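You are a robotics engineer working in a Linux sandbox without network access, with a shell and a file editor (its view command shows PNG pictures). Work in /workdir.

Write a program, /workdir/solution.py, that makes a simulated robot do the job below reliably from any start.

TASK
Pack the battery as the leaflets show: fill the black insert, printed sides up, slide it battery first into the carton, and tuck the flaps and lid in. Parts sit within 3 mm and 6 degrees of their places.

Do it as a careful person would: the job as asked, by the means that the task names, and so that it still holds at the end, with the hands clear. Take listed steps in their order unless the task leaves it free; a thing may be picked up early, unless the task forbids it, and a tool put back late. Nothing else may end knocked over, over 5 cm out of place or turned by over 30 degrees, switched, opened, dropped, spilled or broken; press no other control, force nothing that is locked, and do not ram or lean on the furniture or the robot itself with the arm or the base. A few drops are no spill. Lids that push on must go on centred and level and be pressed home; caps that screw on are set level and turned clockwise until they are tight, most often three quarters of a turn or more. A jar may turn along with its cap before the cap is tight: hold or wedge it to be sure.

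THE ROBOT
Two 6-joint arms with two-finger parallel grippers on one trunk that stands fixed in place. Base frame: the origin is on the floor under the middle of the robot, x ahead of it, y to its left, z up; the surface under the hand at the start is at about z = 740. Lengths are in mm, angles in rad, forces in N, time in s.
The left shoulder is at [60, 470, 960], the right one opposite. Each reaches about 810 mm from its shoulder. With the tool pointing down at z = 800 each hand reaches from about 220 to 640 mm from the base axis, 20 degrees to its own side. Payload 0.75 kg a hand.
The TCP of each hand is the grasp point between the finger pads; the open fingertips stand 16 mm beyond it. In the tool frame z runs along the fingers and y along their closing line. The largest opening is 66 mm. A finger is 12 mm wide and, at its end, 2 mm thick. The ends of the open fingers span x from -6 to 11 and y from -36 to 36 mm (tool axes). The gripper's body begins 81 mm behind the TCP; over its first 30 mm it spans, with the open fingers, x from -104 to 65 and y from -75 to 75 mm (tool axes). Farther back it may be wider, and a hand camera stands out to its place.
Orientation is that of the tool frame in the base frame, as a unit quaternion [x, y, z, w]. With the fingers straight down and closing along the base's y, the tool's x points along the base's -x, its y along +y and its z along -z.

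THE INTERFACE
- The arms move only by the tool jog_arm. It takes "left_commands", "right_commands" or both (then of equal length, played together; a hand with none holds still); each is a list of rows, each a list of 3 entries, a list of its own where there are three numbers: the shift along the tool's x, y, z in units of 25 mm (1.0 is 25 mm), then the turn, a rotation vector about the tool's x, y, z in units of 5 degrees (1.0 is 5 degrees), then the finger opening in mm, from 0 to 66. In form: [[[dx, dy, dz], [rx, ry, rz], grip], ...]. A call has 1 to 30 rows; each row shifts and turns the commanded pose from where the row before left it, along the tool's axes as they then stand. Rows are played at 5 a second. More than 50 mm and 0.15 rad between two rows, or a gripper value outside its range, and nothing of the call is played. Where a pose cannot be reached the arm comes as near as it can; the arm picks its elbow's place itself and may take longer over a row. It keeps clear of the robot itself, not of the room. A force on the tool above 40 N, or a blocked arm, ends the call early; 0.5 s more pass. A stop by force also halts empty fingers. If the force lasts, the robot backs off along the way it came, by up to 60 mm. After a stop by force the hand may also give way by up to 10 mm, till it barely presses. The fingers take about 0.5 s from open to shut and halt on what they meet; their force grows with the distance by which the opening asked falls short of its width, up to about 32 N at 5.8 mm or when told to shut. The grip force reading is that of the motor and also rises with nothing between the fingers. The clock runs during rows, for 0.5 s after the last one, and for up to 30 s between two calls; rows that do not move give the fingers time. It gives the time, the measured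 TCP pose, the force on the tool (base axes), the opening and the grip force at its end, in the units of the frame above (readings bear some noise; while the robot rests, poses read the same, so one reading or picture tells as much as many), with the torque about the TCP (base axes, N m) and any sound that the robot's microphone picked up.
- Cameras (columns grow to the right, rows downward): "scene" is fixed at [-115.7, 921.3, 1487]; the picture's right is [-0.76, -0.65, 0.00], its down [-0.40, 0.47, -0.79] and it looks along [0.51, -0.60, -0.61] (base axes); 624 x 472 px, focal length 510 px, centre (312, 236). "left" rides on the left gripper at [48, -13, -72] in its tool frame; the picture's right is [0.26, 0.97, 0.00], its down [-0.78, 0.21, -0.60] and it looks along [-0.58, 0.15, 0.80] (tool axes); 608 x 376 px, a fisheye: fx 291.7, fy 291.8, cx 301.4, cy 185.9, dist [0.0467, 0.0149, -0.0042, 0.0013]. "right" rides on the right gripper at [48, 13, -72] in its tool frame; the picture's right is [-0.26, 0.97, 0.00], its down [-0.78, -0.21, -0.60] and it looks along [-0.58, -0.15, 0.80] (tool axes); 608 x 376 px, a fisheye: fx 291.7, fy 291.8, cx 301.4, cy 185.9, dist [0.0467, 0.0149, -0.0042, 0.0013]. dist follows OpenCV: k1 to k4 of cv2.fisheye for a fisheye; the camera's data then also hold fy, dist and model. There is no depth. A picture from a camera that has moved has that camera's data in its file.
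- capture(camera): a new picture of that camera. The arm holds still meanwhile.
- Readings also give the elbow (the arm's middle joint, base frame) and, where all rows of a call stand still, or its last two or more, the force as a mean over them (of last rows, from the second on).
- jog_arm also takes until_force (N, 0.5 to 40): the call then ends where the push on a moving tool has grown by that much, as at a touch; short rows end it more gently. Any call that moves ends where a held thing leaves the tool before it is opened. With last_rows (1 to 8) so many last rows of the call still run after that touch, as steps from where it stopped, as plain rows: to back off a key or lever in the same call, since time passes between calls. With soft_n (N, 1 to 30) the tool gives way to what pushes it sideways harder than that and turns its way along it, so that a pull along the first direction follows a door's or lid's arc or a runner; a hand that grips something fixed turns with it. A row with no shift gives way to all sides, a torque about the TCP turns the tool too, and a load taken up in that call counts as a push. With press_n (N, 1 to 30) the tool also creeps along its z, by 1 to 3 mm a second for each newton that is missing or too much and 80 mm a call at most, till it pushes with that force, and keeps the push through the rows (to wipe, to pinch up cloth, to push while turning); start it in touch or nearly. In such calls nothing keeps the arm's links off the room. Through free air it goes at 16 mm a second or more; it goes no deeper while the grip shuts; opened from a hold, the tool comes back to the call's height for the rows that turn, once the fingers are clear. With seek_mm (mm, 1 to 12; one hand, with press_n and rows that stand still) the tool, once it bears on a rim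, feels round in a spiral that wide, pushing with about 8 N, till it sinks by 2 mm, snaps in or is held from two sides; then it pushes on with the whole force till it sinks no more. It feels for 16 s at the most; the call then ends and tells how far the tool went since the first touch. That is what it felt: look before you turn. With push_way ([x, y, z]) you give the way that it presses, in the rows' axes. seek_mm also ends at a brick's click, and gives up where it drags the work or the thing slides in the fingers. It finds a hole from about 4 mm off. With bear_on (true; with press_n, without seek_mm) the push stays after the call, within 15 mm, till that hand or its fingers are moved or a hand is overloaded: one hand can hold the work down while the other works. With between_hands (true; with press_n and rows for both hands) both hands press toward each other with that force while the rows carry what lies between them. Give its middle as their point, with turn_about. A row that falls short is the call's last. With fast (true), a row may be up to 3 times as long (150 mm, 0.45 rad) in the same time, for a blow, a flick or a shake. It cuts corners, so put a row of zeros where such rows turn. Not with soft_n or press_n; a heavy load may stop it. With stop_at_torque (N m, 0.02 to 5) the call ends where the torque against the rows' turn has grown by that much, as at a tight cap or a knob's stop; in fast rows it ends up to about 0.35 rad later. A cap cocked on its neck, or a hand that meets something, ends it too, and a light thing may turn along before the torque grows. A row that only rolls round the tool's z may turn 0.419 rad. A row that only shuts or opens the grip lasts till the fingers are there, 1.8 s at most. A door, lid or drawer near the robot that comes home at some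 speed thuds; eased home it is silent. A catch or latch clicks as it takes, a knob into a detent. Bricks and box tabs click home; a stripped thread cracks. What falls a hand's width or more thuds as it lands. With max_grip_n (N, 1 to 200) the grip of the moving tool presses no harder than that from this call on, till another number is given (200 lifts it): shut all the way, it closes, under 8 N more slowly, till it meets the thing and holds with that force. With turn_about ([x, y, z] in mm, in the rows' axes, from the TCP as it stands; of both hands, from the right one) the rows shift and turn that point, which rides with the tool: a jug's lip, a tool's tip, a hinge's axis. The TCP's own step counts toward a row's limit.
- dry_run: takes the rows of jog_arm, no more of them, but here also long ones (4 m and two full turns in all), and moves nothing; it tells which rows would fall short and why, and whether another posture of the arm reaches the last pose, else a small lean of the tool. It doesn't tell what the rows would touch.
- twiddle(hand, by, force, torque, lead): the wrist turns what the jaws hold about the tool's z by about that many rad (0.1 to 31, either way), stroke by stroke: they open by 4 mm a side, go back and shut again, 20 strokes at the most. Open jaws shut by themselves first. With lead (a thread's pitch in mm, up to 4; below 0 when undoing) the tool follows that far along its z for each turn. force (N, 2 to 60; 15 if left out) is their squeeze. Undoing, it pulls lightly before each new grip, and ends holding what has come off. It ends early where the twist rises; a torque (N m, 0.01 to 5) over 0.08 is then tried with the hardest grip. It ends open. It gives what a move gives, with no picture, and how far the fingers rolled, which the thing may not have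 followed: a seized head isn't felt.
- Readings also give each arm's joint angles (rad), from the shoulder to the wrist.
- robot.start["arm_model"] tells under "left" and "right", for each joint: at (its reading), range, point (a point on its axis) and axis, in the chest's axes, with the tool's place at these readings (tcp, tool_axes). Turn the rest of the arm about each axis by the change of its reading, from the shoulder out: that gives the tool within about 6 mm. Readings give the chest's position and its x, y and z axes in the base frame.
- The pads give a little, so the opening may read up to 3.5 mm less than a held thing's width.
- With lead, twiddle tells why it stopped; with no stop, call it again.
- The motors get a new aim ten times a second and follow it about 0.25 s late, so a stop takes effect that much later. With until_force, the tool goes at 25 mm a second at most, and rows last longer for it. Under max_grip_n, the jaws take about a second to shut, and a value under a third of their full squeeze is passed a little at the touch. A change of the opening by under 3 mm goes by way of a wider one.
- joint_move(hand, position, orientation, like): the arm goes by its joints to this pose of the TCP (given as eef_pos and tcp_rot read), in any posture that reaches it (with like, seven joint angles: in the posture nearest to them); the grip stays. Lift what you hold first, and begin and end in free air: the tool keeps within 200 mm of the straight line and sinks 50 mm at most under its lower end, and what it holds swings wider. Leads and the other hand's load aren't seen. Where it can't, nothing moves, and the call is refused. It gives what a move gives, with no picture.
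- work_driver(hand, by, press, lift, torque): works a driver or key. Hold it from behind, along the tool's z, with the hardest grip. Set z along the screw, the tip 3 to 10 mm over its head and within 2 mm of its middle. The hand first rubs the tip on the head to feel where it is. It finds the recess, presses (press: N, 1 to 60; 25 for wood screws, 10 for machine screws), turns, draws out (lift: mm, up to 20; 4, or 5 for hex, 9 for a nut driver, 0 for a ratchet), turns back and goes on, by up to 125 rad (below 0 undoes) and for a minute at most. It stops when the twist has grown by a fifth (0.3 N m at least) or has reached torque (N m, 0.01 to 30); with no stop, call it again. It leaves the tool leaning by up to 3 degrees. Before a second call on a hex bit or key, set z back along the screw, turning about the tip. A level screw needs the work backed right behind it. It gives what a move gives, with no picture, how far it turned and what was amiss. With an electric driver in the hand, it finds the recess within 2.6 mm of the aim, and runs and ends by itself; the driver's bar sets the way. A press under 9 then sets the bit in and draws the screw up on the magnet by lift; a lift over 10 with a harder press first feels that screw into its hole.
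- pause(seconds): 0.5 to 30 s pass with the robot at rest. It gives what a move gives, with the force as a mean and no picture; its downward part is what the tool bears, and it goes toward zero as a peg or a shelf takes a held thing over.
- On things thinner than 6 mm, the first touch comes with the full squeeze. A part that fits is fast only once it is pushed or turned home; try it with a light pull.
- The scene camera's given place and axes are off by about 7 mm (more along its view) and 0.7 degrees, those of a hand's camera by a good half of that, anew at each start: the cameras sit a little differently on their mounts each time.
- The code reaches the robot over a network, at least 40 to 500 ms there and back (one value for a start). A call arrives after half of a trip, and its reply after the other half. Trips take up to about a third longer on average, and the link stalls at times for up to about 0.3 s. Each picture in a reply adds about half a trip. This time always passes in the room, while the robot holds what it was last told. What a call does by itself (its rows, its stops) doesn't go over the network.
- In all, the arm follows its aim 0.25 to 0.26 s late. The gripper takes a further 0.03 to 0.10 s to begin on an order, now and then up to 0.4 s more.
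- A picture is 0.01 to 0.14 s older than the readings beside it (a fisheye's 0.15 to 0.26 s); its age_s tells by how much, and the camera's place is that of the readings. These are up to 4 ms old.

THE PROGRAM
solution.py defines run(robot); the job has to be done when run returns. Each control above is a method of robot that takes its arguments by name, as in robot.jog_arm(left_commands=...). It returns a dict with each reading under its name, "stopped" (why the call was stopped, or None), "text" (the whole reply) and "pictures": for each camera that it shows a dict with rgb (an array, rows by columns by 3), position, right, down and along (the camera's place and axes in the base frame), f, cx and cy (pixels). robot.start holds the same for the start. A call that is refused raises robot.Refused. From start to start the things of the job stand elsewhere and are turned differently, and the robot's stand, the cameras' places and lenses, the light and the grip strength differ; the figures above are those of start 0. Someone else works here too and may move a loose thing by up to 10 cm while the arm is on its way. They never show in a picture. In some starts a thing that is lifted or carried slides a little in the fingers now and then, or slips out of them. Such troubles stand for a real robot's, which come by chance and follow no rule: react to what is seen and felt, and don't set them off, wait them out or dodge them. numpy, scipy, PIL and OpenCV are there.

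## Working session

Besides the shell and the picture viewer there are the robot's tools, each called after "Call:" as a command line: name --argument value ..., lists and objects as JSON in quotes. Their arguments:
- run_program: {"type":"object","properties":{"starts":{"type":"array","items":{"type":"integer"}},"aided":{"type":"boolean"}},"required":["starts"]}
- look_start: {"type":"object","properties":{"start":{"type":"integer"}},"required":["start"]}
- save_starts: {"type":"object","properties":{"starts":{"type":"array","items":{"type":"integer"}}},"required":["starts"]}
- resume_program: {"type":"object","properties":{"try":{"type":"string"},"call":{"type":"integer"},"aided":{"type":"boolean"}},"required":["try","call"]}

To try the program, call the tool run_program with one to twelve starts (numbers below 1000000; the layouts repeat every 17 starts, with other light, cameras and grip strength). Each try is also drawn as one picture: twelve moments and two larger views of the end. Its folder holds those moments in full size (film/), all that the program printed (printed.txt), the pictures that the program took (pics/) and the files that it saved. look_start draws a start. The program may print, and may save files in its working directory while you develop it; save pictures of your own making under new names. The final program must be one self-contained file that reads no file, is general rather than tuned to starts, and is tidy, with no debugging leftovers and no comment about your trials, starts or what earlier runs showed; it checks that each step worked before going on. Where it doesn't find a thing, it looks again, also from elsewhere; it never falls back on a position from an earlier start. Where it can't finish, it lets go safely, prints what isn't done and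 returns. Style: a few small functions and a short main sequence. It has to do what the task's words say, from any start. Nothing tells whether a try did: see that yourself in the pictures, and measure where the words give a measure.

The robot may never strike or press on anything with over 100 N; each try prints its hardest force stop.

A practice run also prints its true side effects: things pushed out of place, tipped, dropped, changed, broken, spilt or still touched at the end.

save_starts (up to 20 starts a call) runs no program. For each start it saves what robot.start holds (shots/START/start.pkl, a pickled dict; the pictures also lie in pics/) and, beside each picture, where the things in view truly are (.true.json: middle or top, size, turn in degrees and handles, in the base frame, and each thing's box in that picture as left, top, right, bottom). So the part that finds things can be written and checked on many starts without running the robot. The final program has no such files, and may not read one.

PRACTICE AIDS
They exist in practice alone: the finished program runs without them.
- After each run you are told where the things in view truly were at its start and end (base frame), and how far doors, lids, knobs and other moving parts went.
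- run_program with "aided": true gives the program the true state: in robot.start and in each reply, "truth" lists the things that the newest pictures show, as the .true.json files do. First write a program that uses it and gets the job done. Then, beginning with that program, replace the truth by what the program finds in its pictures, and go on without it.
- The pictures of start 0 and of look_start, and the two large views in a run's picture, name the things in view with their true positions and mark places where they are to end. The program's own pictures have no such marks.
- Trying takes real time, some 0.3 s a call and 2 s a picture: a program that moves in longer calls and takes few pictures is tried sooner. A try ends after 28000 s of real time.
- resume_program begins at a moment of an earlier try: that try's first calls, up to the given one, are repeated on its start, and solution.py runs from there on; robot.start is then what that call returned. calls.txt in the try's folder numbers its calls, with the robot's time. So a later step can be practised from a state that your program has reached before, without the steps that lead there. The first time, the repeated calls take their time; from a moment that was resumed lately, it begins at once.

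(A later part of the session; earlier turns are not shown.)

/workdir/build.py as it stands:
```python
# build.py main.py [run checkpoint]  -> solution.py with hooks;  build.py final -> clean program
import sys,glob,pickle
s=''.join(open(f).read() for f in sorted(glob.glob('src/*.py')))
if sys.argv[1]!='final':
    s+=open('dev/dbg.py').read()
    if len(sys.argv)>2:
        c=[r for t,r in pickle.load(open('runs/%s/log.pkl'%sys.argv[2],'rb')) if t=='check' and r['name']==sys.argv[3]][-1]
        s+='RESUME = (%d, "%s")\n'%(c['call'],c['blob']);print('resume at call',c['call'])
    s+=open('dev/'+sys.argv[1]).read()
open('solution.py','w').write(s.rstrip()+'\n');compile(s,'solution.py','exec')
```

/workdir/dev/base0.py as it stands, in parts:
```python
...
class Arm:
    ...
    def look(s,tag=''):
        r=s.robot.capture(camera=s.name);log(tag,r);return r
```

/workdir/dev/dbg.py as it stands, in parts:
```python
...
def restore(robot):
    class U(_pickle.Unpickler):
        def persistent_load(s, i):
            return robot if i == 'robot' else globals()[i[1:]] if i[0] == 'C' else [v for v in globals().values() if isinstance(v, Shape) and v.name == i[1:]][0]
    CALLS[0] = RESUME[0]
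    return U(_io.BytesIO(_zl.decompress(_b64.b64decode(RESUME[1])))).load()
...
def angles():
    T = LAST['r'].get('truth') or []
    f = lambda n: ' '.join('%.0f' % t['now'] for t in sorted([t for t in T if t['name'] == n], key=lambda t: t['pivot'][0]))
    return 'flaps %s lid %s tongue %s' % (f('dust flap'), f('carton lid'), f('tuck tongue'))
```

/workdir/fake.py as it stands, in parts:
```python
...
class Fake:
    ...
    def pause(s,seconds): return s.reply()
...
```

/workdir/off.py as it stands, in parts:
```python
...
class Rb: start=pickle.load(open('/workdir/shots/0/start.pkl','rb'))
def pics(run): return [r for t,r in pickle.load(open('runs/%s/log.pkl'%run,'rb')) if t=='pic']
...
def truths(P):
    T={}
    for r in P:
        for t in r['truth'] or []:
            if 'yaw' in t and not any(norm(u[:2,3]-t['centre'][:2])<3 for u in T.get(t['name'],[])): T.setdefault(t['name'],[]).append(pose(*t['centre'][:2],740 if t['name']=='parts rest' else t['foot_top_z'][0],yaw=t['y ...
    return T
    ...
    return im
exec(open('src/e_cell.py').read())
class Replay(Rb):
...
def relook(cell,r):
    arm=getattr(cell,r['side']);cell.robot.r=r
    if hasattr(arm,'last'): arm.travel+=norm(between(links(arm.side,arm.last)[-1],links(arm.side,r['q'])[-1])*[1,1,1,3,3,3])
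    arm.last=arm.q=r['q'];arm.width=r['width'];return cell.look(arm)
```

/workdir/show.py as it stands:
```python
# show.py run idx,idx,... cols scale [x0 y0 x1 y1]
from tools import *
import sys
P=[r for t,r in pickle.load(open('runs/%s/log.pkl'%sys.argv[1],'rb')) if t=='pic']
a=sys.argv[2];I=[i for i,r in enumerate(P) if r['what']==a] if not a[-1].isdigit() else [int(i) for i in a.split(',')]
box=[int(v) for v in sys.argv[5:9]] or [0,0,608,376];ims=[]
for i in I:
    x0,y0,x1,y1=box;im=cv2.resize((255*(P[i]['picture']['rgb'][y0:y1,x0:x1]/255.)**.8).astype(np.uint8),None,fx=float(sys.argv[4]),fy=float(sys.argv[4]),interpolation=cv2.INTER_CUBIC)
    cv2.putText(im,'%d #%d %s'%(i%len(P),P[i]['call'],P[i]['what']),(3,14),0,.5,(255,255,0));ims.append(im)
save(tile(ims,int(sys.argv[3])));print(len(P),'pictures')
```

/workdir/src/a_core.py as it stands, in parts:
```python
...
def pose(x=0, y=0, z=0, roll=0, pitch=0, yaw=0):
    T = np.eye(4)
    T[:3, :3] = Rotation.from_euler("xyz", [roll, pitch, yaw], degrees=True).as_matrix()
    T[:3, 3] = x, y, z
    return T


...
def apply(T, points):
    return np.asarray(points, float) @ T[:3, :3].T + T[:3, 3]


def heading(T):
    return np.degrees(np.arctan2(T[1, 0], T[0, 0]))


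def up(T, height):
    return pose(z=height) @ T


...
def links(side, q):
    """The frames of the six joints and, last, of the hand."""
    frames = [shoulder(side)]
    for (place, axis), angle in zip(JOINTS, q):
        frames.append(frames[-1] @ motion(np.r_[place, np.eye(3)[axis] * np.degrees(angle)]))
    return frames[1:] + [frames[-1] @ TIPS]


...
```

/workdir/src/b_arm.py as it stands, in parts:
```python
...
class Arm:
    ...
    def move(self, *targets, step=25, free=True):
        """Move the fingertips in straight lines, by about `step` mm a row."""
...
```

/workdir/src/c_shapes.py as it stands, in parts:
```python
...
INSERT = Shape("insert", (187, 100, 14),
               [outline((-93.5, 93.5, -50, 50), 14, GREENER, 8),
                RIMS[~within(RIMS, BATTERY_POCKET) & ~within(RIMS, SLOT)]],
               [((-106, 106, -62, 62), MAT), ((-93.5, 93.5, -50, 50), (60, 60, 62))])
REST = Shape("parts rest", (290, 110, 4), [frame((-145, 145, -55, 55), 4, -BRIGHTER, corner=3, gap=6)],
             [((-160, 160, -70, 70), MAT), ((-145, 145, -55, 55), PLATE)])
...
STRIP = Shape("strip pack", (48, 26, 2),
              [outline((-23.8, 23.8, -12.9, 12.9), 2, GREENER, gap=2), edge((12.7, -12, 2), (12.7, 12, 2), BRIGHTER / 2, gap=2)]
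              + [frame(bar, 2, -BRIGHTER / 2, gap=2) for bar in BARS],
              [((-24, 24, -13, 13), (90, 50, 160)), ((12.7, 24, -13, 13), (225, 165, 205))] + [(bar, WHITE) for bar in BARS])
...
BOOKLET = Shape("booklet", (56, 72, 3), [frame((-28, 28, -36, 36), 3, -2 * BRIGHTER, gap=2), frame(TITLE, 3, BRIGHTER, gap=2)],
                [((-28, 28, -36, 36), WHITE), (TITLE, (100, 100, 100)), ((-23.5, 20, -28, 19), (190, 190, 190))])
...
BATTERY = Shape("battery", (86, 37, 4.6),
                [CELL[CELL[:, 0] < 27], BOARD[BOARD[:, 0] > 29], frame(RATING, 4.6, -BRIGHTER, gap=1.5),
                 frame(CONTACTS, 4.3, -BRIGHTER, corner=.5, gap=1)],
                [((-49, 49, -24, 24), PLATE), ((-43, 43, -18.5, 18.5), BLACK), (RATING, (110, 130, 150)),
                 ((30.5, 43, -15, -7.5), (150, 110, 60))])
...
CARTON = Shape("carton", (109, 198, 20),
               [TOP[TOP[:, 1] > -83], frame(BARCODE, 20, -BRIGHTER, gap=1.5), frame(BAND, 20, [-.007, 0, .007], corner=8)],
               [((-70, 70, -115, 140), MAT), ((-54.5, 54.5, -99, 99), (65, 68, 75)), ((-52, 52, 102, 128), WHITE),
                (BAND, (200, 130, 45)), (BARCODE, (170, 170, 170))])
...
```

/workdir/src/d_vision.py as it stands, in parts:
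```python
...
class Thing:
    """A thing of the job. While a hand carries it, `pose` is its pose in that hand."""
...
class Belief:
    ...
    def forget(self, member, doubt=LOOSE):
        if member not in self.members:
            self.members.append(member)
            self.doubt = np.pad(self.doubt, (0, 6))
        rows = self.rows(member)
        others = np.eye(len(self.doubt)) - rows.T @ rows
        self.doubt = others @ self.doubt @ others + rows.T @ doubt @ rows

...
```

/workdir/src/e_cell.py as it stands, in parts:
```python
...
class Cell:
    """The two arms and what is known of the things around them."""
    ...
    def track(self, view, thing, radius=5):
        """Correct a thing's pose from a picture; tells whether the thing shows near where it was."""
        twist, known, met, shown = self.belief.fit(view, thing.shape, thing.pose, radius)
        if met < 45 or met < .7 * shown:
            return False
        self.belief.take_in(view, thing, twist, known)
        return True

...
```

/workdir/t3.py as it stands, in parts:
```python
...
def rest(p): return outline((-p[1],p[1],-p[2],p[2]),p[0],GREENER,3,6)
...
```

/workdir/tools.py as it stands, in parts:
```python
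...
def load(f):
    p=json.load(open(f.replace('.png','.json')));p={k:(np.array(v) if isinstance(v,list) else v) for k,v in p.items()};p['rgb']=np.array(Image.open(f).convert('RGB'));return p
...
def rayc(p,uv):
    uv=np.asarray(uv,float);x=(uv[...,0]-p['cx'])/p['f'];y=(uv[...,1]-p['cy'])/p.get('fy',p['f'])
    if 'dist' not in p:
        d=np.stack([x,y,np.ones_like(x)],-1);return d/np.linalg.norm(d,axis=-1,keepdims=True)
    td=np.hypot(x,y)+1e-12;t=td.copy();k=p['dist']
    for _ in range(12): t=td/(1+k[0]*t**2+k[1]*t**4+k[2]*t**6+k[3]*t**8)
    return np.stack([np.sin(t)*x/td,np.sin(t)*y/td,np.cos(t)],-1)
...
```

```bash
cd /workdir; cat > dev/x5.py <<'E'
@guarded
def run(robot):
    c, carton = restore(robot)
    L = c.left; M = carton.pose @ pose(0, 99, 0, yaw=180)
    def say(t, T=np.eye(4)): print(t, (inv(M) @ L.pose @ inv(T))[1:3, 3], angles(), LAST['r'].get('left_wrist_force')[1:])
    H = pose(roll=45) @ pose(0, 20, 0); c.look(L)
    def go(*P): L.move(*[M @ pose(0, y, z) @ H for y, z in P], step=4, free=False)
    L.move(M @ pose(0, -42, -8) @ H)
    go((-26, -7), (-25, 0), (-23, 7), (-19, 13), (-14, 15), (-11, 13), (-9, 11)); say('bent', H)
    go((-26, 14), (-26, -5), (-14, -4), (-13, 1), (-11.5, 5), (-9.5, 7.5), (-7.5, 9), (-5, 10), (4, 10)); say('shut', H)
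    go((-12, 10)); say('off', H)
    for n, y in ((0, 14), (1, 4), (1, 4), (2, 4), (4, 4)):
        go((y, 10)); say('shut', H)
        for i in range(n): robot.pause(seconds=30)
        go((-12, 10)); say('off %d' % n, H)
    robot.pause(seconds=30); say('later', H)
    L.move(M @ pose(0, -15, 45, pitch=25, yaw=-90)); c.look(L)
E
python3 build.py x5.py 010_start5 flaps
```

```text
resume at call 45
```

Call:
resume_program --try "runs/010_start5" --call 45 --aided true

```text
start 5: the program ran to its end; ended at 414 s after 27 calls; force stops 0; side effects: none; picture: runs/013_start5/film.png
truly, at the start (base frame, mm): pocket insert middle [331.0, 127.0, 747.0], turned -102.0 degrees; replacement battery middle [490.0, 247.0, 762.0], turned -91.0 degrees; warranty booklet middle [486.0, 57.0, 761.0], turned -91.0 degrees; adhesive strip pack middle [458.0, 148.0, 761.0], turned -91.0 degrees; adhesive strip pack middle [518.0, 146.0, 761.0], turned -91.0 degrees; open battery carton middle [420.0, 440.0, 780.0], turned 180.0 degrees; dust flap middle [364.0, 332.0, 781.0], turned to 105.0 degrees (shut 0.0, open 150.0); dust flap middle [476.0, 332.0, 781.0], turned to 105.0 degrees (shut 0.0, open 150.0); carton lid middle [420.0, 331.0, 769.0], turned to 100.0 degrees (shut 0.0, open 175.0); tuck tongue middle [420.0, 316.0, 768.0], turned to 80.0 degrees (shut -20.0, open 90.0); parts rest middle [488.0, 157.0, 750.0], turned -91.0 degrees; leaflet middle [728.0, 488.0, 873.0], turned -88.0 degrees
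truly, at the end (base frame, mm): pocket insert middle [331.0, 127.0, 747.0], turned -102.0 degrees; replacement battery middle [490.0, 247.0, 762.0], turned -91.0 degrees; warranty booklet middle [486.0, 57.0, 761.0], turned -91.0 degrees; adhesive strip pack middle [458.0, 148.0, 761.0], turned -91.0 degrees; adhesive strip pack middle [518.0, 146.0, 761.0], turned -91.0 degrees; open battery carton middle [421.0, 440.0, 780.0], turned 180.0 degrees; tuck tongue middle [421.0, 340.0, 787.0], turned to -19.5 degrees (shut -20.0, open 90.0); carton lid middle [421.0, 336.0, 779.0], turned to 22.3 degrees (shut 0.0, open 175.0); parts rest middle [488.0, 157.0, 750.0], turned -91.0 degrees; leaflet middle [728.0, 488.0, 873.0], turned -88.0 degrees; blue cell nest middle [575.0, -423.0, 746.0], turned -90.0 degrees; yellow cell nest middle [575.0, -508.0, 746.0], turned -90.0 degrees; white cell nest middle [575.0, -338.0, 746.0], turned -90.0 degrees; leaflet middle [740.0, 30.0, 873.0], turned -88.0 degrees
truly, parts that move: dust flap turns from 0 (shut) to 150 (open) degrees: 105 at the start, 1.7 to 105 on the way, 9.8 at the end; dust flap turns from 0 (shut) to 150 (open) degrees: 105 at the start, 1.7 to 105 on the way, 9.7 at the end; carton lid turns from 0 (shut) to 175 (open) degrees: 100 at the start, -0 to 100.2 on the way, 22.3 at the end; tuck tongue turns from -20 (shut) to 90 (open) degrees: 80 at the start, -25 to 80 on the way, -19.5 at the end; dust flap turns from 0 (shut) to 150 (open) degrees: 25.4 at the start, 1.7 to 25.4 on the way, 9.7 at the end; dust flap turns from 0 (shut) to 150 (open) degrees: 1.7 at the start, 1.7 to 1.7 on the way, 1.7 at the end; dust flap turns from 0 (shut) to 150 (open) degrees: 1.7 at the start, 1.7 to 1.7 on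 the way, 1.7 at the end; dust flap turns from 0 (shut) to 150 (open) degrees: 1.7 at the start, 1.7 to 1.7 on the way, 1.7 at the end
  #48 jog_arm None ['heard: thud']
bent [-11.01  11.12] flaps 25 25 lid 71 tongue -25 [-4.1, 5.2]
  #50 jog_arm None ['heard: thud, thud, thud, thud']
shut [-1.38 10.14] flaps 2 2 lid -0 tongue -20 [-8.8, -5.5]
off [-10.54   9.59] flaps 10 10 lid 23 tongue -20 [7.1, 2.4]
  #52 jog_arm None ['heard: thud']
shut [-1.07 10.35] flaps 2 2 lid -0 tongue -20 [-10.6, -4.2]
off 0 [-12.33  10.19] flaps 10 10 lid 22 tongue -20 [6.9, 2.9]
  #54 jog_arm None ['heard: thud']
shut [-1.68  9.91] flaps 2 2 lid -0 tongue -19 [-9.7, -4.9]
off 1 [-11.78   9.75] flaps 10 10 lid 22 tongue -19 [7.5, 3.5]
  #57 jog_arm None ['heard: thud']
shut [-1.73  9.81] flaps 2 2 lid -0 tongue -19 [-5.8, -4.9]
off 1 [-11.04   9.4 ] flaps 10 10 lid 23 tongue -19 [6.8, 3.8]
  #60 jog_arm None ['heard: thud']
shut [-1.57  9.58] flaps 2 2 lid -0 tongue -19 [-9.0, -5.1]
off 2 [-12.71   8.88] flaps 10 10 lid 23 tongue -19 [7.1, 3.1]
  #64 jog_arm None ['heard: thud']
shut [-1.56  9.55] flaps 2 2 lid -0 tongue -19 [-9.3, -5.6]
off 4 [-11.54   9.72] flaps 10 10 lid 22 tongue -20 [7.8, 2.4]
later [-11.54   9.72] flaps 10 10 lid 22 tongue -20 [1.4, 1.8]
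```

```bash
cd /workdir; python3 - <<'E'
from off import *
for run in ('009_start0','009_start16','009_start5','010_start5'):
    P=pics(run); print(run,len(P))
    for i,r in enumerate(P):
        H=links(r['side'],r['q'])[-1]; print('  ',i,r['side'],r['what'],H[:3,3].round(),Rotation.from_matrix(H[:3,:3]).as_euler('xyz',degrees=True).round(),r['width'])
E
```

```text
009_start0 30
   0 left survey [390. 430. 960.] [-0. 32. 90.] 66.1
   1 left survey [479. 220. 960.] [ 0. 32. 90.] 66.1
   2 left survey [321. 201. 959.] [-0. 32. 90.] 66.1
   3 left survey [300. -32. 960.] [ 0. 32. 90.] 66.1
   4 left survey [450.   2. 960.] [-0. 32. 90.] 66.1
   5 left insert [301. 124. 862.] [ 0. 25. -0.] 66.1
   6 left insert [276. 132. 848.] [-0. 20. 90.] 66.1
   7 left insert [292.  82. 836.] [ -0. -15. 110.] 66.1
   8 left insert [277. 160. 840.] [  0. -10. -90.] 66.1
   9 left insert [254. 132. 826.] [ -0.  -0. -20.] 66.1
   10 left part [447. 100. 812.] [-0. 20. 90.] 66.1
   11 left part [418. 105. 798.] [ -0. -10.   0.] 66.1
   12 left part [446. 107. 817.] [  0.  25. 115.] 66.1
   13 left part [402. 185. 811.] [ 0. 20. 90.] 66.1
   14 left part [374. 190. 798.] [  0. -10.  -0.] 66.1
   15 left part [403. 193. 816.] [  0.  25. 116.] 66.1
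   16 left part [417. 287. 812.] [ 0. 20. 90.] 66.1
   17 left part [387. 295. 797.] [  0. -10.  -0.] 66.1
   18 left part [417. 295. 817.] [ -0.  25. 115.] 66.1
   19 left carton [369. 505. 913.] [ 0. 30. 90.] 66.1
   20 left carton [387. 460. 901.] [ 0. 20. -0.] 66.1
   21 left carton [369. 435. 899.] [ -0.  25. -90.] 66.1
   22 left carton [371. 406. 846.] [-0. 30. 90.] 66.1
   23 left carton [348. 400. 834.] [ 0. -0. -0.] 66.1
   24 left carton [371. 401. 842.] [  1.  25. -90.] 66.1
   25 left carton [372. 367. 829.] [ -0. -15.  90.] 66.1
   26 left carton [377. 393. 840.] [ -0.  15. 140.] 66.1
   27 left platform [301. 249. 861.] [-0. 25.  0.] 66.1
   28 left platform [301. 149. 831.] [ -0.  35. -20.] 66.1
   29 left platform [271. 199. 899.] [ -0.  10. -60.] 66.1
009_start16 30
   0 left survey [388. 430. 958.] [ 1. 32. 90.] 66.2
   1 left survey [480. 219. 961.] [-0. 32. 90.] 66.2
   2 left survey [321. 200. 961.] [-0. 32. 90.] 66.2
   3 left survey [302. -29. 960.] [ 0. 32. 90.] 66.2
   4 left survey [450.  -2. 960.] [ 0. 32. 90.] 66.2
   5 left insert [306. 131. 863.] [ 0. 25.  0.] 66.2
   6 left insert [281. 141. 847.] [-0. 20. 90.] 66.2
   7 left insert [295.  91. 835.] [  0. -15. 110.] 66.2
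   8 left insert [283. 169. 840.] [  0. -10. -90.] 66.2
   9 left insert [259. 139. 824.] [ -0.   0. -20.] 66.2
   10 left part [505.  90. 812.] [ 0. 20. 90.] 66.2
   11 left part [479.  93. 800.] [ -0. -10.  -0.] 66.2
   12 left part [507.  96. 818.] [ -0.  25. 115.] 66.2
   13 left part [470. 176. 812.] [-0. 20. 90.] 66.2
   14 left part [439. 181. 798.] [  0. -10.  -0.] 66.2
   15 left part [467. 181. 817.] [  0.  25. 115.] 66.2
   16 left part [489. 278. 811.] [ 0. 20. 90.] 66.2
   17 left part [461. 283. 799.] [  0. -10.  -0.] 66.2
   18 left part [488. 285. 816.] [  0.  25. 115.] 66.2
   19 left carton [370. 555. 914.] [ 0. 30. 90.] 66.2
   20 left carton [386. 511. 902.] [ 0. 20.  0.] 66.2
   21 left carton [371. 484. 899.] [  0.  25. -90.] 66.2
   22 left carton [369. 455. 843.] [ 1. 31. 91.] 66.2
   23 left carton [349. 450. 835.] [ 0.  0. -0.] 66.2
   24 left carton [371. 451. 841.] [ -0.  25. -90.] 66.2
   25 left carton [371. 417. 828.] [ -0. -15.  90.] 66.2
   26 left carton [377. 444. 838.] [ -0.  15. 140.] 66.2
   27 left platform [300. 250. 862.] [ 0. 25. -0.] 66.2
   28 left platform [300. 150. 831.] [ -0.  35. -20.] 66.2
   29 left platform [270. 201. 901.] [  0.  10. -60.] 66.2
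009_start5 30
   0 left survey [389. 429. 960.] [-0. 32. 90.] 66.0
   1 left survey [481. 219. 962.] [ 0. 32. 90.] 66.0
   2 left survey [321. 199. 963.] [-1. 32. 90.] 66.0
   3 left survey [302. -28. 958.] [ 0. 32. 90.] 66.0
   4 left survey [450.   1. 963.] [-0. 32. 90.] 66.0
   5 left insert [358. 128. 863.] [ 0. 25.  0.] 66.0
   6 left insert [332. 137. 846.] [-0. 20. 89.] 66.0
   7 left insert [345.  84. 835.] [ -0. -15. 110.] 66.0
   8 left insert [332. 164. 838.] [ -0. -10. -90.] 66.0
   9 left insert [311. 136. 823.] [  0.   0. -20.] 66.0
   10 left part [484.  51. 812.] [ 0. 20. 90.] 66.0
   11 left part [456.  55. 795.] [  0. -10.   0.] 66.0
   12 left part [485.  58. 816.] [  0.  25. 115.] 66.0
   13 left part [457. 142. 812.] [ 0. 20. 90.] 66.0
   14 left part [429. 148. 797.] [  0. -10.  -0.] 66.0
   15 left part [457. 150. 816.] [  0.  25. 116.] 66.0
   16 left part [490. 243. 810.] [-0. 20. 90.] 66.0
   17 left part [461. 248. 797.] [  0. -10.   0.] 66.0
   18 left part [489. 247. 817.] [ -0.  25. 115.] 66.0
   19 left carton [421. 456. 912.] [ 0. 30. 90.] 66.0
   20 left carton [436. 410. 902.] [ 0. 20. -0.] 66.0
   21 left carton [420. 384. 899.] [  0.  25. -90.] 66.0
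   22 left carton [420. 357. 844.] [-0. 30. 90.] 66.0
   23 left carton [398. 352. 835.] [0. 0. 0.] 66.0
   24 left carton [420. 350. 840.] [ -0.  25. -90.] 66.0
   25 left carton [420. 318. 828.] [  0. -15.  90.] 66.0
   26 left carton [428. 342. 839.] [ -0.  15. 140.] 66.0
   27 left platform [299. 250. 860.] [ 0. 26.  0.] 66.0
   28 left platform [299. 152. 831.] [  0.  35. -20.] 66.0
   29 left platform [270. 200. 900.] [ -0.  10. -60.] 66.0
010_start5 17
   0 left  [390. 429. 960.] [-0. 32. 90.] 66.0
   1 left  [481. 226. 954.] [ 0. 29. 91.] 66.0
   2 left  [413. 381. 878.] [ 2. 23. 88.] 66.0
   3 left  [410. 356. 860.] [ 4. 11. -2.] 66.0
   4 left  [427. 343. 867.] [  1.  34. -91.] 66.0
   5 left  [430. 327. 822.] [  2.  29. -91.] 66.0
   6 left  [494. 328. 810.] [  1.  24. -91.] 0.2
   7 left  [469. 336. 782.] [  1.  24. -92.] 0.2
   8 left  [438. 318. 819.] [  1.  24. -92.] 0.2
   9 left  [360. 327. 809.] [  1.  23. -92.] 0.2
   10 left  [386. 336. 783.] [  1.  23. -93.] 0.2
   11 left  [418. 318. 821.] [  1.  24. -92.] 0.2
   12 left  [431. 311. 832.] [49. -2. -2.] 40.1
   13 left  [432. 308. 788.] [48. -2. -3.] 40.1
   14 left  [431. 333. 808.] [48. -2. -2.] 40.1
   15 left  [431. 347. 812.] [48. -2. -2.] 40.1
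   16 left  [431. 323. 810.] [49. -2. -2.] 40.1
```

```bash
cd /workdir; python3 show.py 009_start0 2,6,11,14,17,28 2 1.3
```

```text
30 pictures
```

View /workdir/v/a.png

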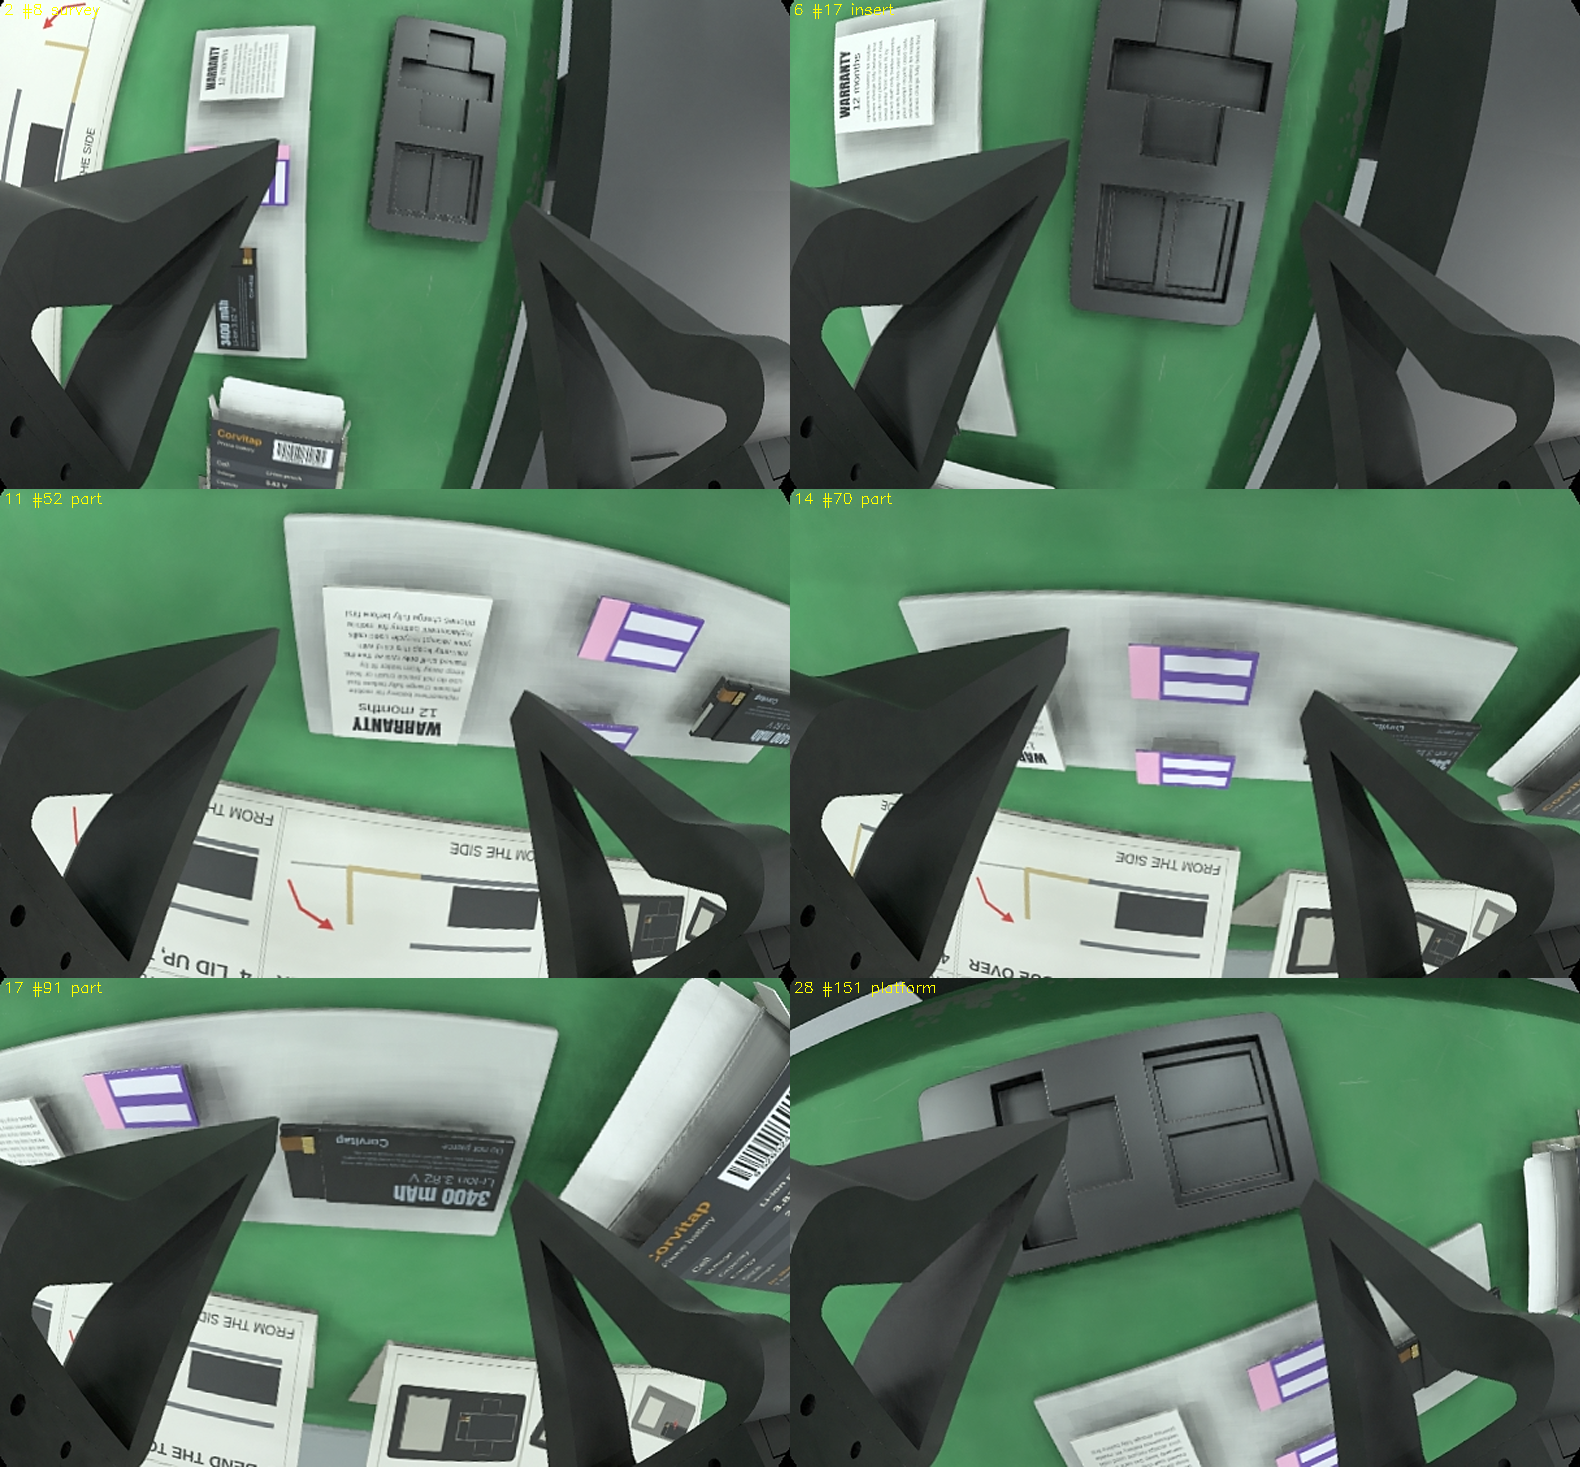

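```bash
cd /workdir; cat > t7.py <<'E'
from off import *
import tools
P=pics('009_start0');rb=Replay();c=Cell(rb);T=truths(P)
ins=Thing(INSERT,T['pocket insert'][0]);c.belief.forget(ins,np.eye(6)*.3);car=Thing(CARTON,T['open battery carton'][0]);c.belief.forget(car,np.eye(6)*.3)
V={}
for i,r in enumerate(P):
    v=relook(c,r)
    for t in (ins,car):
        for rad in (15,5): c.track(v,t,rad)
rows=[]
for i in (0,2,3,6,7,8):
    v=relook(c,P[i]);g=v.rgb.mean(2)
    for y in (60,110,140):
        d=np.gradient(g[y]);xs=[x for x in range(3,604) if abs(d[x])>3 and abs(d[x])==abs(d[x-3:x+4]).max()]
        out=[]
        for x in xs:
            ray=v.pose[:3,:3]@tools.rayc(v.lens,[x,y]);o=v.pose[:3,3]
            X=[(o+ray*(z-o[2])/ray[2])[0] for z in (740,800,830)]
            if X[0]<215 and X[0]>60: out.append('%d(%+.0f: %.0f %.0f %.0f)'%(x,d[x],*X))
        print(i,y,' '.join(out))
E
python3 t7.py
```

```text
0 60 453(-14: 205 243 261) 474(+44: 172 216 237) 485(-50: 154 201 224) 522(+19: 83 143 173)
0 110 448(-14: 205 242 261) 470(+44: 171 215 237) 481(-49: 153 200 224) 519(+20: 83 143 173)
0 140 444(-15: 205 242 261) 466(+44: 171 215 237) 477(-45: 154 201 224) 516(+21: 82 143 173)
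2 60 403(-13: 207 231 243) 428(+26: 173 204 219) 468(+22: 114 155 176)
2 110 397(-16: 206 230 242) 423(-4: 172 203 218) 430(+4: 163 195 211) 464(+20: 113 155 176)
2 140 393(-11: 205 230 242) 418(+12: 173 204 219) 426(-19: 163 195 211) 460(+20: 113 155 176)
3 60 403(+9: 182 206 219) 408(+45: 175 201 214) 414(-47: 167 195 208) 443(+18: 126 161 179)
3 110 376(-16: 207 227 237) 402(+40: 175 201 214) 408(-40: 167 194 208) 438(+17: 126 161 178)
3 140 370(-12: 209 228 238) 397(+31: 175 201 214) 403(-28: 168 195 209) 434(+16: 126 161 178)
6 60 409(-11: 207 231 243) 433(+4: 188 218 232) 447(-5: 177 209 225) 451(-6: 173 207 224) 465(+4: 161 198 217) 535(+21: 87 145 175)
6 110 399(-9: 207 231 243) 525(+21: 87 146 175)
6 140 392(-9: 207 231 243) 433(+46: 173 207 224) 447(-45: 161 198 217) 518(+25: 87 145 175)
7 60 465(-9: 208 250 271) 524(-5: 174 228 255) 566(+4: 147 211 243)
7 110 411(-13: 208 250 271) 467(+32: 174 228 255) 475(-43: 169 225 253)
7 140 380(-9: 207 250 271) 431(+29: 174 228 255) 469(-34: 148 211 243)
8 60 46(-20: 81 143 174) 133(-4: 162 197 215) 148(+5: 174 205 220) 162(+4: 184 212 226) 168(-4: 189 215 228) 195(+11: 208 228 237)
8 110 61(-19: 80 143 174) 140(-4: 162 197 214) 149(+52: 170 202 218) 154(-54: 174 205 221) 160(+4: 179 208 223)
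8 140 
```

```bash
cd /workdir; cat > src/e_grips.py <<'E'
# ---------------------------------------------------------------- choosing an arm and a grip

TABLE, PEDESTALS, FIXTURE = 740, 760.5, 770.5       # the heights at which things lie
PLATFORM = 188, 844                                 # the front and top of the robot's own stand, with a margin
HAND = np.array([(x, y * side, z) for side in (1, -1) for x, y, z in (
    (-21, 75, 81), (28, 75, 81), (-65, 30, 70), (-45, 30, 70), (60, 25, 97), (118, 25, 111), (-21, 65, 41))])


class Grip:
    """A way to hold a thing: the hand's pose on it, the width held, the opening before, and the squeeze."""

    def __init__(self, hand, width, opening, force, awkwardness):
        self.hand, self.width, self.opening, self.force, self.awkwardness = hand, width, opening, force, awkwardness


def grips(middle, width, opening, force, shifts=(0,), pitches=(0, 10, 20, 28, 34, -10, -20, -28), turns=(0, 180)):
    """Grips across the y of a pose, with the hand turned round, set off along the thing or leaning."""
    return [Grip(middle @ pose(yaw=turn) @ pose(shift, 0, 4.8 * abs(np.sin(np.radians(pitch))), pitch=pitch),
                 width, opening, force, abs(pitch - 6) * (.25 if pitch >= 0 else .4) + .25 * abs(shift))
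            for turn in turns for shift in shifts for pitch in pitches]


GRIPS = {STRIP: grips(pose(z=-1.2), 26, 40, 10, (0, 12)),
         BOOKLET: grips(pose(z=-1, yaw=90), 56, 66, 10, (0, 12, -12, 24, -24)),
         BATTERY: grips(pose(z=-.5), 37, 51, 15, pitches=(0, 10, 20, -10)),
         INSERT: grips(pose(12.2, 0, 9.2, yaw=90), 17, 33, 200, (0, 8, -8), (0, 10, 20, -10, -20))}
WALL_GRIPS = grips(pose(-40.2, 45.2, 6.3), 9.6, 27, 200, pitches=(0, 10, -10), turns=(180,))

# each part, its place in the insert, and the height of the insert under the fingers that put it there
CONTENTS = [(STRIP, pose(50, 17.5, 5.5), 8), (STRIP, pose(50, -17.5, 5.5), 8),
            (BOOKLET, pose(50, 0, 8), 14), (BATTERY, pose(-40.2, 0, 7.9), 4.9)]


def ease(arm, hand):
    """How well an arm reaches a pose and the air over it, up to 15; at -inf it doesn't."""
    corners = apply(hand, HAND)
    room = min(np.maximum(corners[:, 0] - PLATFORM[0], corners[:, 2] - PLATFORM[1]).min(), corners[:, 2].min() - PEDESTALS - 8)
    slack = arm.slack(hand, up(hand, 35))
    return min(100 * slack, 5 + room, 15) if slack > .015 and room > 0 else -np.inf


def choose(arms, ways, *places):
    """The best arm and grip for holding a thing at all these places, after their merit."""
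    return max(((min(ease(arm, place @ grip.hand) for place in places) - grip.awkwardness - 4 * (arm.side == "right"), arm, grip)
                for arm in arms for grip in ways), key=lambda option: option[0])


def apart(a, b, gap):
    """Whether the outlines of two things leave a gap."""
    def box(thing):
        return tuple(thing.pose[:2, 3]), tuple(thing.shape.size[:2] + gap), heading(thing.pose)
    return cv2.rotatedRectangleIntersection(box(a), box(b))[0] == cv2.INTERSECT_NONE
E
git mv src/e_cell.py src/f_cell.py 2>/dev/null || mv src/e_cell.py src/f_cell.py
sed -i '/^TABLE, PEDESTALS, FIXTURE/,+1d' src/f_cell.py; sed -i "s#exec(open('src/e_cell.py').read())#for f in sorted(glob.glob('src/[e-z]_*.py')): exec(open(f).read())#" off.py
cat > t8.py <<'E'
from off import *
import json,time
def things(n):
    T=[]
    for f in glob.glob('shots/%d/pics/*.true.json'%n):
        for t in json.load(open(f))['things']:
            if t['centre'] not in [u['centre'] for u in T]: T.append(t)
    return T
LAY={0:((276,124,93),(431,205,-81),(370,490)),1:((335,31,-99),(483,-32,-88),(370,340)),2:((345,-54,83),(485,-13,-93),(370,440)),3:((255,60,-95),(410,-41,-79),(320,340)),4:((242,241,-99),(449,110,-91),(320,490)),5:((331,127,-102),(488,157,-91),(420,440)),6:((270,175,-78),(425,4,-87),(320,390)),7:((237,213,-111),(452,65,-88),(320,490)),8:((302,167,-88),(453,75,-84),(370,490)),9:((248,-57,-103),(426,-10,-95),(320,340)),10:((338,189,-79),(519,184,-105),(420,490)),11:((389,-64,91),(559,94,-96),(470,390)),12:((301,131,-65),(518,141,-92),(370,440)),13:((227,86,-74),(399,40,-99),(320,440)),14:((332,37,90),(463,118,-88),(320,440)),15:((353,66,75),(538,88,-85),(420,490)),16:((281,132,-71),(497,194,-85),(370,540))}
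def leafgap(T,hand):
    g=999
    for t in T:
        if t['name']=='leaflet':
            p=apply(inv(pose(*t['centre'][:2],740,yaw=t['yaw']))@hand,HAND)
            g=min(g,np.maximum((abs(p[:,1])-96.5*(1-p[:,2]/265))*.94,abs(p[:,0])-210).min())
    return g
def desc(o,T=None,at=None):
    e=Rotation.from_matrix(o[2].hand[:3,:3]).as_euler('xyz',degrees=True)
    return '%s y%.0f p%.0f s%.0f m%.0f'%(o[1].side[0],e[2],e[1],norm(o[2].hand[:2,3]),o[0])+(' L%.0f'%leafgap(T,at@o[2].hand) if T else '')
if __name__=='__main__':
  c=Cell(Rb());arms=[c.left,c.right]
  for n,(i,r,k) in LAY.items():
    T=things(n);t0=time.time()
    ins=Thing(INSERT,pose(*i[:2],740,yaw=i[2]));rest=Thing(REST,pose(*r[:2],740,yaw=r[2]));car=Thing(CARTON,pose(*k,770.5,yaw=180))
    parts=[rest.pose@pose(x,y,20.5) for x,y in ((10,30),(10,-30),(100,0),(-90,0))]
    ways=[[(a,g,ease(a,p@g.hand)) for a in arms for g in GRIPS[s] if ease(a,p@g.hand)>0] for p,(s,_,_) in zip(parts,CONTENTS)]
    def merit(P):
        return [max([(min(e,ease(a,P@seat@g.hand))-g.awkwardness-4*(a.side=='right'),a,g) for a,g,e in w],key=lambda o:o[0]) for w,(s,seat,_) in zip(ways,CONTENTS)]+[choose(arms[:1],WALL_GRIPS,P)]
    here=merit(ins.pose)
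    cands=[rest.pose@pose(u,-v) for u in range(-150,101,50) for v in (118,145,180,215)]
    cands=[P for P in cands if apart(Thing(INSERT,P),car,80) and P[0,3]>265]
    sc=[merit(P)+[choose(arms,GRIPS[INSERT],ins.pose,P)] for P in cands];b=np.argmax([sum(o[0] for o in s) for s in sc])
    print(n,'here %.0f'%sum(o[0] for o in here),'best %.0f'%sum(o[0] for o in sc[b][:5]),cands[b][:2,3].round(),' | '.join(desc(o,T,p) for o,p in zip(sc[b],parts)),'|',desc(sc[b][4]),'|',desc(sc[b][5]),'%.0fs'%(time.time()-t0))
E
python3 t8.py
```

```text
Traceback (most recent call last):
  File "/workdir/t8.py", line 31, in <module>
    cands=[P for P in cands if apart(Thing(INSERT,P),car,80) and P[0,3]>265]
                               ~~~~~^^^^^^^^^^^^^^^^^^^^^^^^
  File "<string>", line 52, in apart
cv2.error: OpenCV(4.12.0) :-1: error: (-5:Bad argument) in function 'rotatedRectangleIntersection'
> Overload resolution failed:
>  - Can't parse ''rect1' size'. Sequence item with index 0 has a wrong type
>  - Can't parse ''rect1' size'. Sequence item with index 0 has a wrong type
```

```bash
cd /workdir; sed -i 's/return tuple(thing.pose\[:2, 3\]), tuple(thing.shape.size\[:2\] + gap), heading(thing.pose)/return thing.pose[:2, 3].tolist(), (thing.shape.size[:2] + float(gap)).tolist(), heading(thing.pose)/' src/e_grips.py; python3 t8.py
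```

```text
0 here -inf best 70 [314. 187.] l y0 p10 s0 m14 L61 | l y0 p10 s0 m14 L117 | l y90 p10 s0 m14 L27 | l y0 p10 s0 m14 L104 | l y180 p10 s60 m14 | l y90 p0 s12 m14 0s
1 here 53 best 54 [362.  64.] r y0 p28 s0 m6 L17 | r y0 p10 s0 m10 L77 | r y-90 p10 s0 m10 L74 | l y180 p10 s0 m14 L49 | l y180 p10 s60 m14 | l y90 p10 s12 m14 1s
2 here -inf best 54 [370.  43.] r y0 p28 s0 m6 L999 | r y0 p10 s0 m10 L999 | r y-90 p10 s0 m10 L999 | l y180 p10 s0 m14 L999 | l y180 p10 s60 m14 | l y90 p10 s12 m14 1s
3 here -inf best 58 [285. -14.] l y180 p20 s0 m10 L88 | r y0 p10 s0 m10 L137 | r y90 p10 s0 m10 L46 | l y0 p10 s0 m14 L128 | l y180 p10 s60 m14 | l y90 p10 s12 m14 0s
4 here -inf best 68 [333. 212.] l y180 p10 s0 m14 L55 | l y0 p10 s0 m14 L111 | l y-90 p10 s0 m12 L109 | l y0 p10 s0 m14 L81 | l y180 p10 s60 m14 | l y90 p20 s12 m12 1s
5 here 65 best 70 [370. 159.] l y180 p10 s0 m14 L86 | l y0 p10 s0 m14 L135 | l y-90 p10 s0 m14 L157 | l y0 p10 s0 m14 L102 | l y180 p10 s60 m14 | l y90 p10 s12 m14 0s
6 here -inf best 64 [305.  48.] l y180 p20 s0 m12 L23 | l y180 p10 s0 m14 L77 | r y90 p10 s0 m10 L-15 | l y0 p10 s0 m14 L60 | l y180 p10 s60 m14 | l y90 p10 s12 m14 0s
7 here -inf best 66 [334.  61.] l y180 p10 s0 m14 L33 | l y180 p10 s0 m14 L90 | r y-90 p10 s0 m10 L89 | l y0 p10 s0 m14 L58 | l y180 p10 s60 m14 | l y-90 p-10 s15 m7 1s
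8 here 45 best 66 [336.  63.] l y180 p10 s0 m14 L110 | l y180 p10 s0 m14 L165 | r y-90 p10 s0 m10 L255 | l y0 p10 s0 m14 L125 | l y180 p10 s60 m14 | l y90 p10 s12 m14 0s
9 here -inf best 62 [308.   0.] r y0 p10 s0 m10 L51 | l y180 p10 s0 m14 L106 | r y90 p10 s0 m10 L37 | l y0 p10 s0 m14 L70 | l y180 p10 s60 m14 | r y90 p20 s12 m8 0s
10 here 70 best 70 [392. 166.] l y180 p10 s0 m14 L57 | l y0 p10 s0 m14 L116 | l y-90 p10 s0 m14 L127 | l y0 p10 s0 m14 L69 | l y180 p10 s60 m14 | l y90 p10 s12 m14 0sTraceback (most recent call last):
  File "/workdir/t8.py", line 29, in <module>
    here=merit(ins.pose)
  File "/workdir/t8.py", line 28, in merit
    return [max([(min(e,ease(a,P@seat@g.hand))-g.awkwardness-4*(a.side=='right'),a,g) for a,g,e in w],key=lambda o:o[0]) for w,(s,seat,_) in zip(ways,CONTENTS)]+[choose(arms[:1],WALL_GRIPS,P)]
            ~~~^^^^^^^^^^^^^^^^^^^^^^^^^^^^^^^^^^^^^^^^^^^^^^^^^^^^^^^^^^^^^^^^^^^^^^^^^^^^^^^^^^^^^^^^^^^^^^^^^^^^^^^^^
ValueError: max() iterable argument is empty
```

```bash
cd /workdir; cat > t9.py <<'E'
from t8 import *
c=Cell(Rb());arms=[c.left,c.right]
for n,(i,r,k) in LAY.items():
    T=things(n);R=pose(*r[:2],740,yaw=r[2]);out=[]
    for t in T:
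        if t['name']=='leaflet':
            F=inv(R)@pose(*t['centre'][:2],740,yaw=t['yaw']);p=apply(F,[[-210,-96.5,0],[210,-96.5,0]]);out.append(str(p[:,:2].round().astype(int).tolist()))
    print(n,out)
for n in (11,15,1,2):
    r=LAY[n][1];R=pose(*r[:2],740,yaw=r[2])
    for (x,y),s,nm,mid,sh in (((10,30),STRIP,'far',pose(z=-1.2),(0,12,18)),((10,30),STRIP,'farlong',pose(z=-1.2,yaw=90),(0,6)),((10,-30),STRIP,'near',pose(z=-1.2),(0,12,18)),((100,0),BOOKLET,'book',pose(z=-1,yaw=90),(0,12,24,-12,-24))):
        P=R@pose(x,y,20.5);o=[]
        for a in arms:
            for turn in (0,180):
                for shift in sh:
                    for p in (0,10,20,25,30,34,38,42):
                        h=P@mid@pose(yaw=turn)@pose(shift,0,4.8*np.sin(np.radians(p)),pitch=p)
                        if a.slack(h,up(h,35))>.015: o.append('%s t%d s%d p%d'%(a.side[0],turn,shift,p));break
        print(n,nm,o)
E
python3 t9.py
```

```text
0 ['[[-39, 150], [376, 85]]']
1 ['[[-154, 94], [266, 94]]']
2 []
3 ['[[-143, 196], [269, 116]]', '[[-576, 234], [-157, 213]]']
4 ['[[-171, 127], [249, 134]]', '[[-645, 158], [-232, 85]]']
5 ['[[-540, 127], [-120, 149]]']
6 ['[[-171, 121], [244, 63]]', '[[-624, 141], [-204, 126]]']
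7 ['[[-677, 50], [-262, -15]]', '[[-198, 100], [221, 115]]']
8 ['[[-646, 150], [-226, 136]]']
9 ['[[-140, 112], [278, 156]]', '[[-597, 55], [-179, 91]]']
10 ['[[-136, 109], [275, 197]]']
11 []
12 ['[[-107, 71], [313, 85]]', '[[-562, 93], [-142, 78]]']
13 ['[[-210, 130], [207, 181]]', '[[-658, 48], [-246, 128]]']
14 ['[[-579, 153], [-164, 87]]', '[[-94, 102], [325, 124]]']
15 ['[[-182, 104], [237, 82]]']
16 ['[[-581, 92], [-161, 77]]', '[[-117, 98], [303, 98]]']
11 far []
11 farlong ['l t180 s0 p20', 'l t180 s6 p20']
11 near ['l t180 s0 p10', 'l t180 s12 p10', 'l t180 s18 p0']
11 book ['l t180 s0 p38', 'l t180 s12 p34', 'l t180 s24 p30', 'r t180 s24 p38']
15 far ['l t180 s0 p20', 'l t180 s12 p20', 'l t180 s18 p20']
15 farlong ['l t180 s0 p20', 'l t180 s6 p20']
15 near ['l t180 s0 p10', 'l t180 s12 p0', 'l t180 s18 p0']
15 book ['r t180 s0 p30', 'r t180 s12 p25', 'r t180 s24 p20', 'r t180 s-12 p34', 'r t180 s-24 p42']
1 far ['l t180 s0 p42', 'l t180 s12 p34', 'l t180 s18 p34', 'r t0 s0 p20', 'r t0 s12 p10', 'r t0 s18 p10']
1 farlong ['r t180 s0 p10', 'r t180 s6 p10']
1 near ['l t180 s0 p20', 'l t180 s12 p20', 'l t180 s18 p20', 'r t0 s0 p0', 'r t0 s12 p0', 'r t0 s18 p0', 'r t180 s0 p0', 'r t180 s12 p0']
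1 book ['r t0 s0 p0', 'r t0 s12 p0', 'r t0 s24 p0', 'r t0 s-12 p0', 'r t0 s-24 p0', 'r t180 s0 p0', 'r t180 s12 p0', 'r t180 s24 p0', 'r t180 s-12 p0', 'r t180 s-24 p0']
2 far ['l t180 s0 p42', 'l t180 s12 p34', 'l t180 s18 p30', 'r t0 s0 p20', 'r t0 s12 p20', 'r t0 s18 p10']
2 farlong ['l t180 s0 p38', 'l t180 s6 p34', 'r t180 s0 p20', 'r t180 s6 p20']
2 near ['l t180 s0 p20', 'l t180 s12 p10', 'l t180 s18 p10', 'r t0 s0 p0', 'r t0 s12 p0', 'r t0 s18 p0']
2 book ['r t0 s0 p0', 'r t0 s12 p0', 'r t0 s24 p0', 'r t0 s-12 p0', 'r t0 s-24 p0', 'r t180 s0 p0', 'r t180 s12 p0', 'r t180 s24 p0', 'r t180 s-12 p0', 'r t180 s-24 p0']
```

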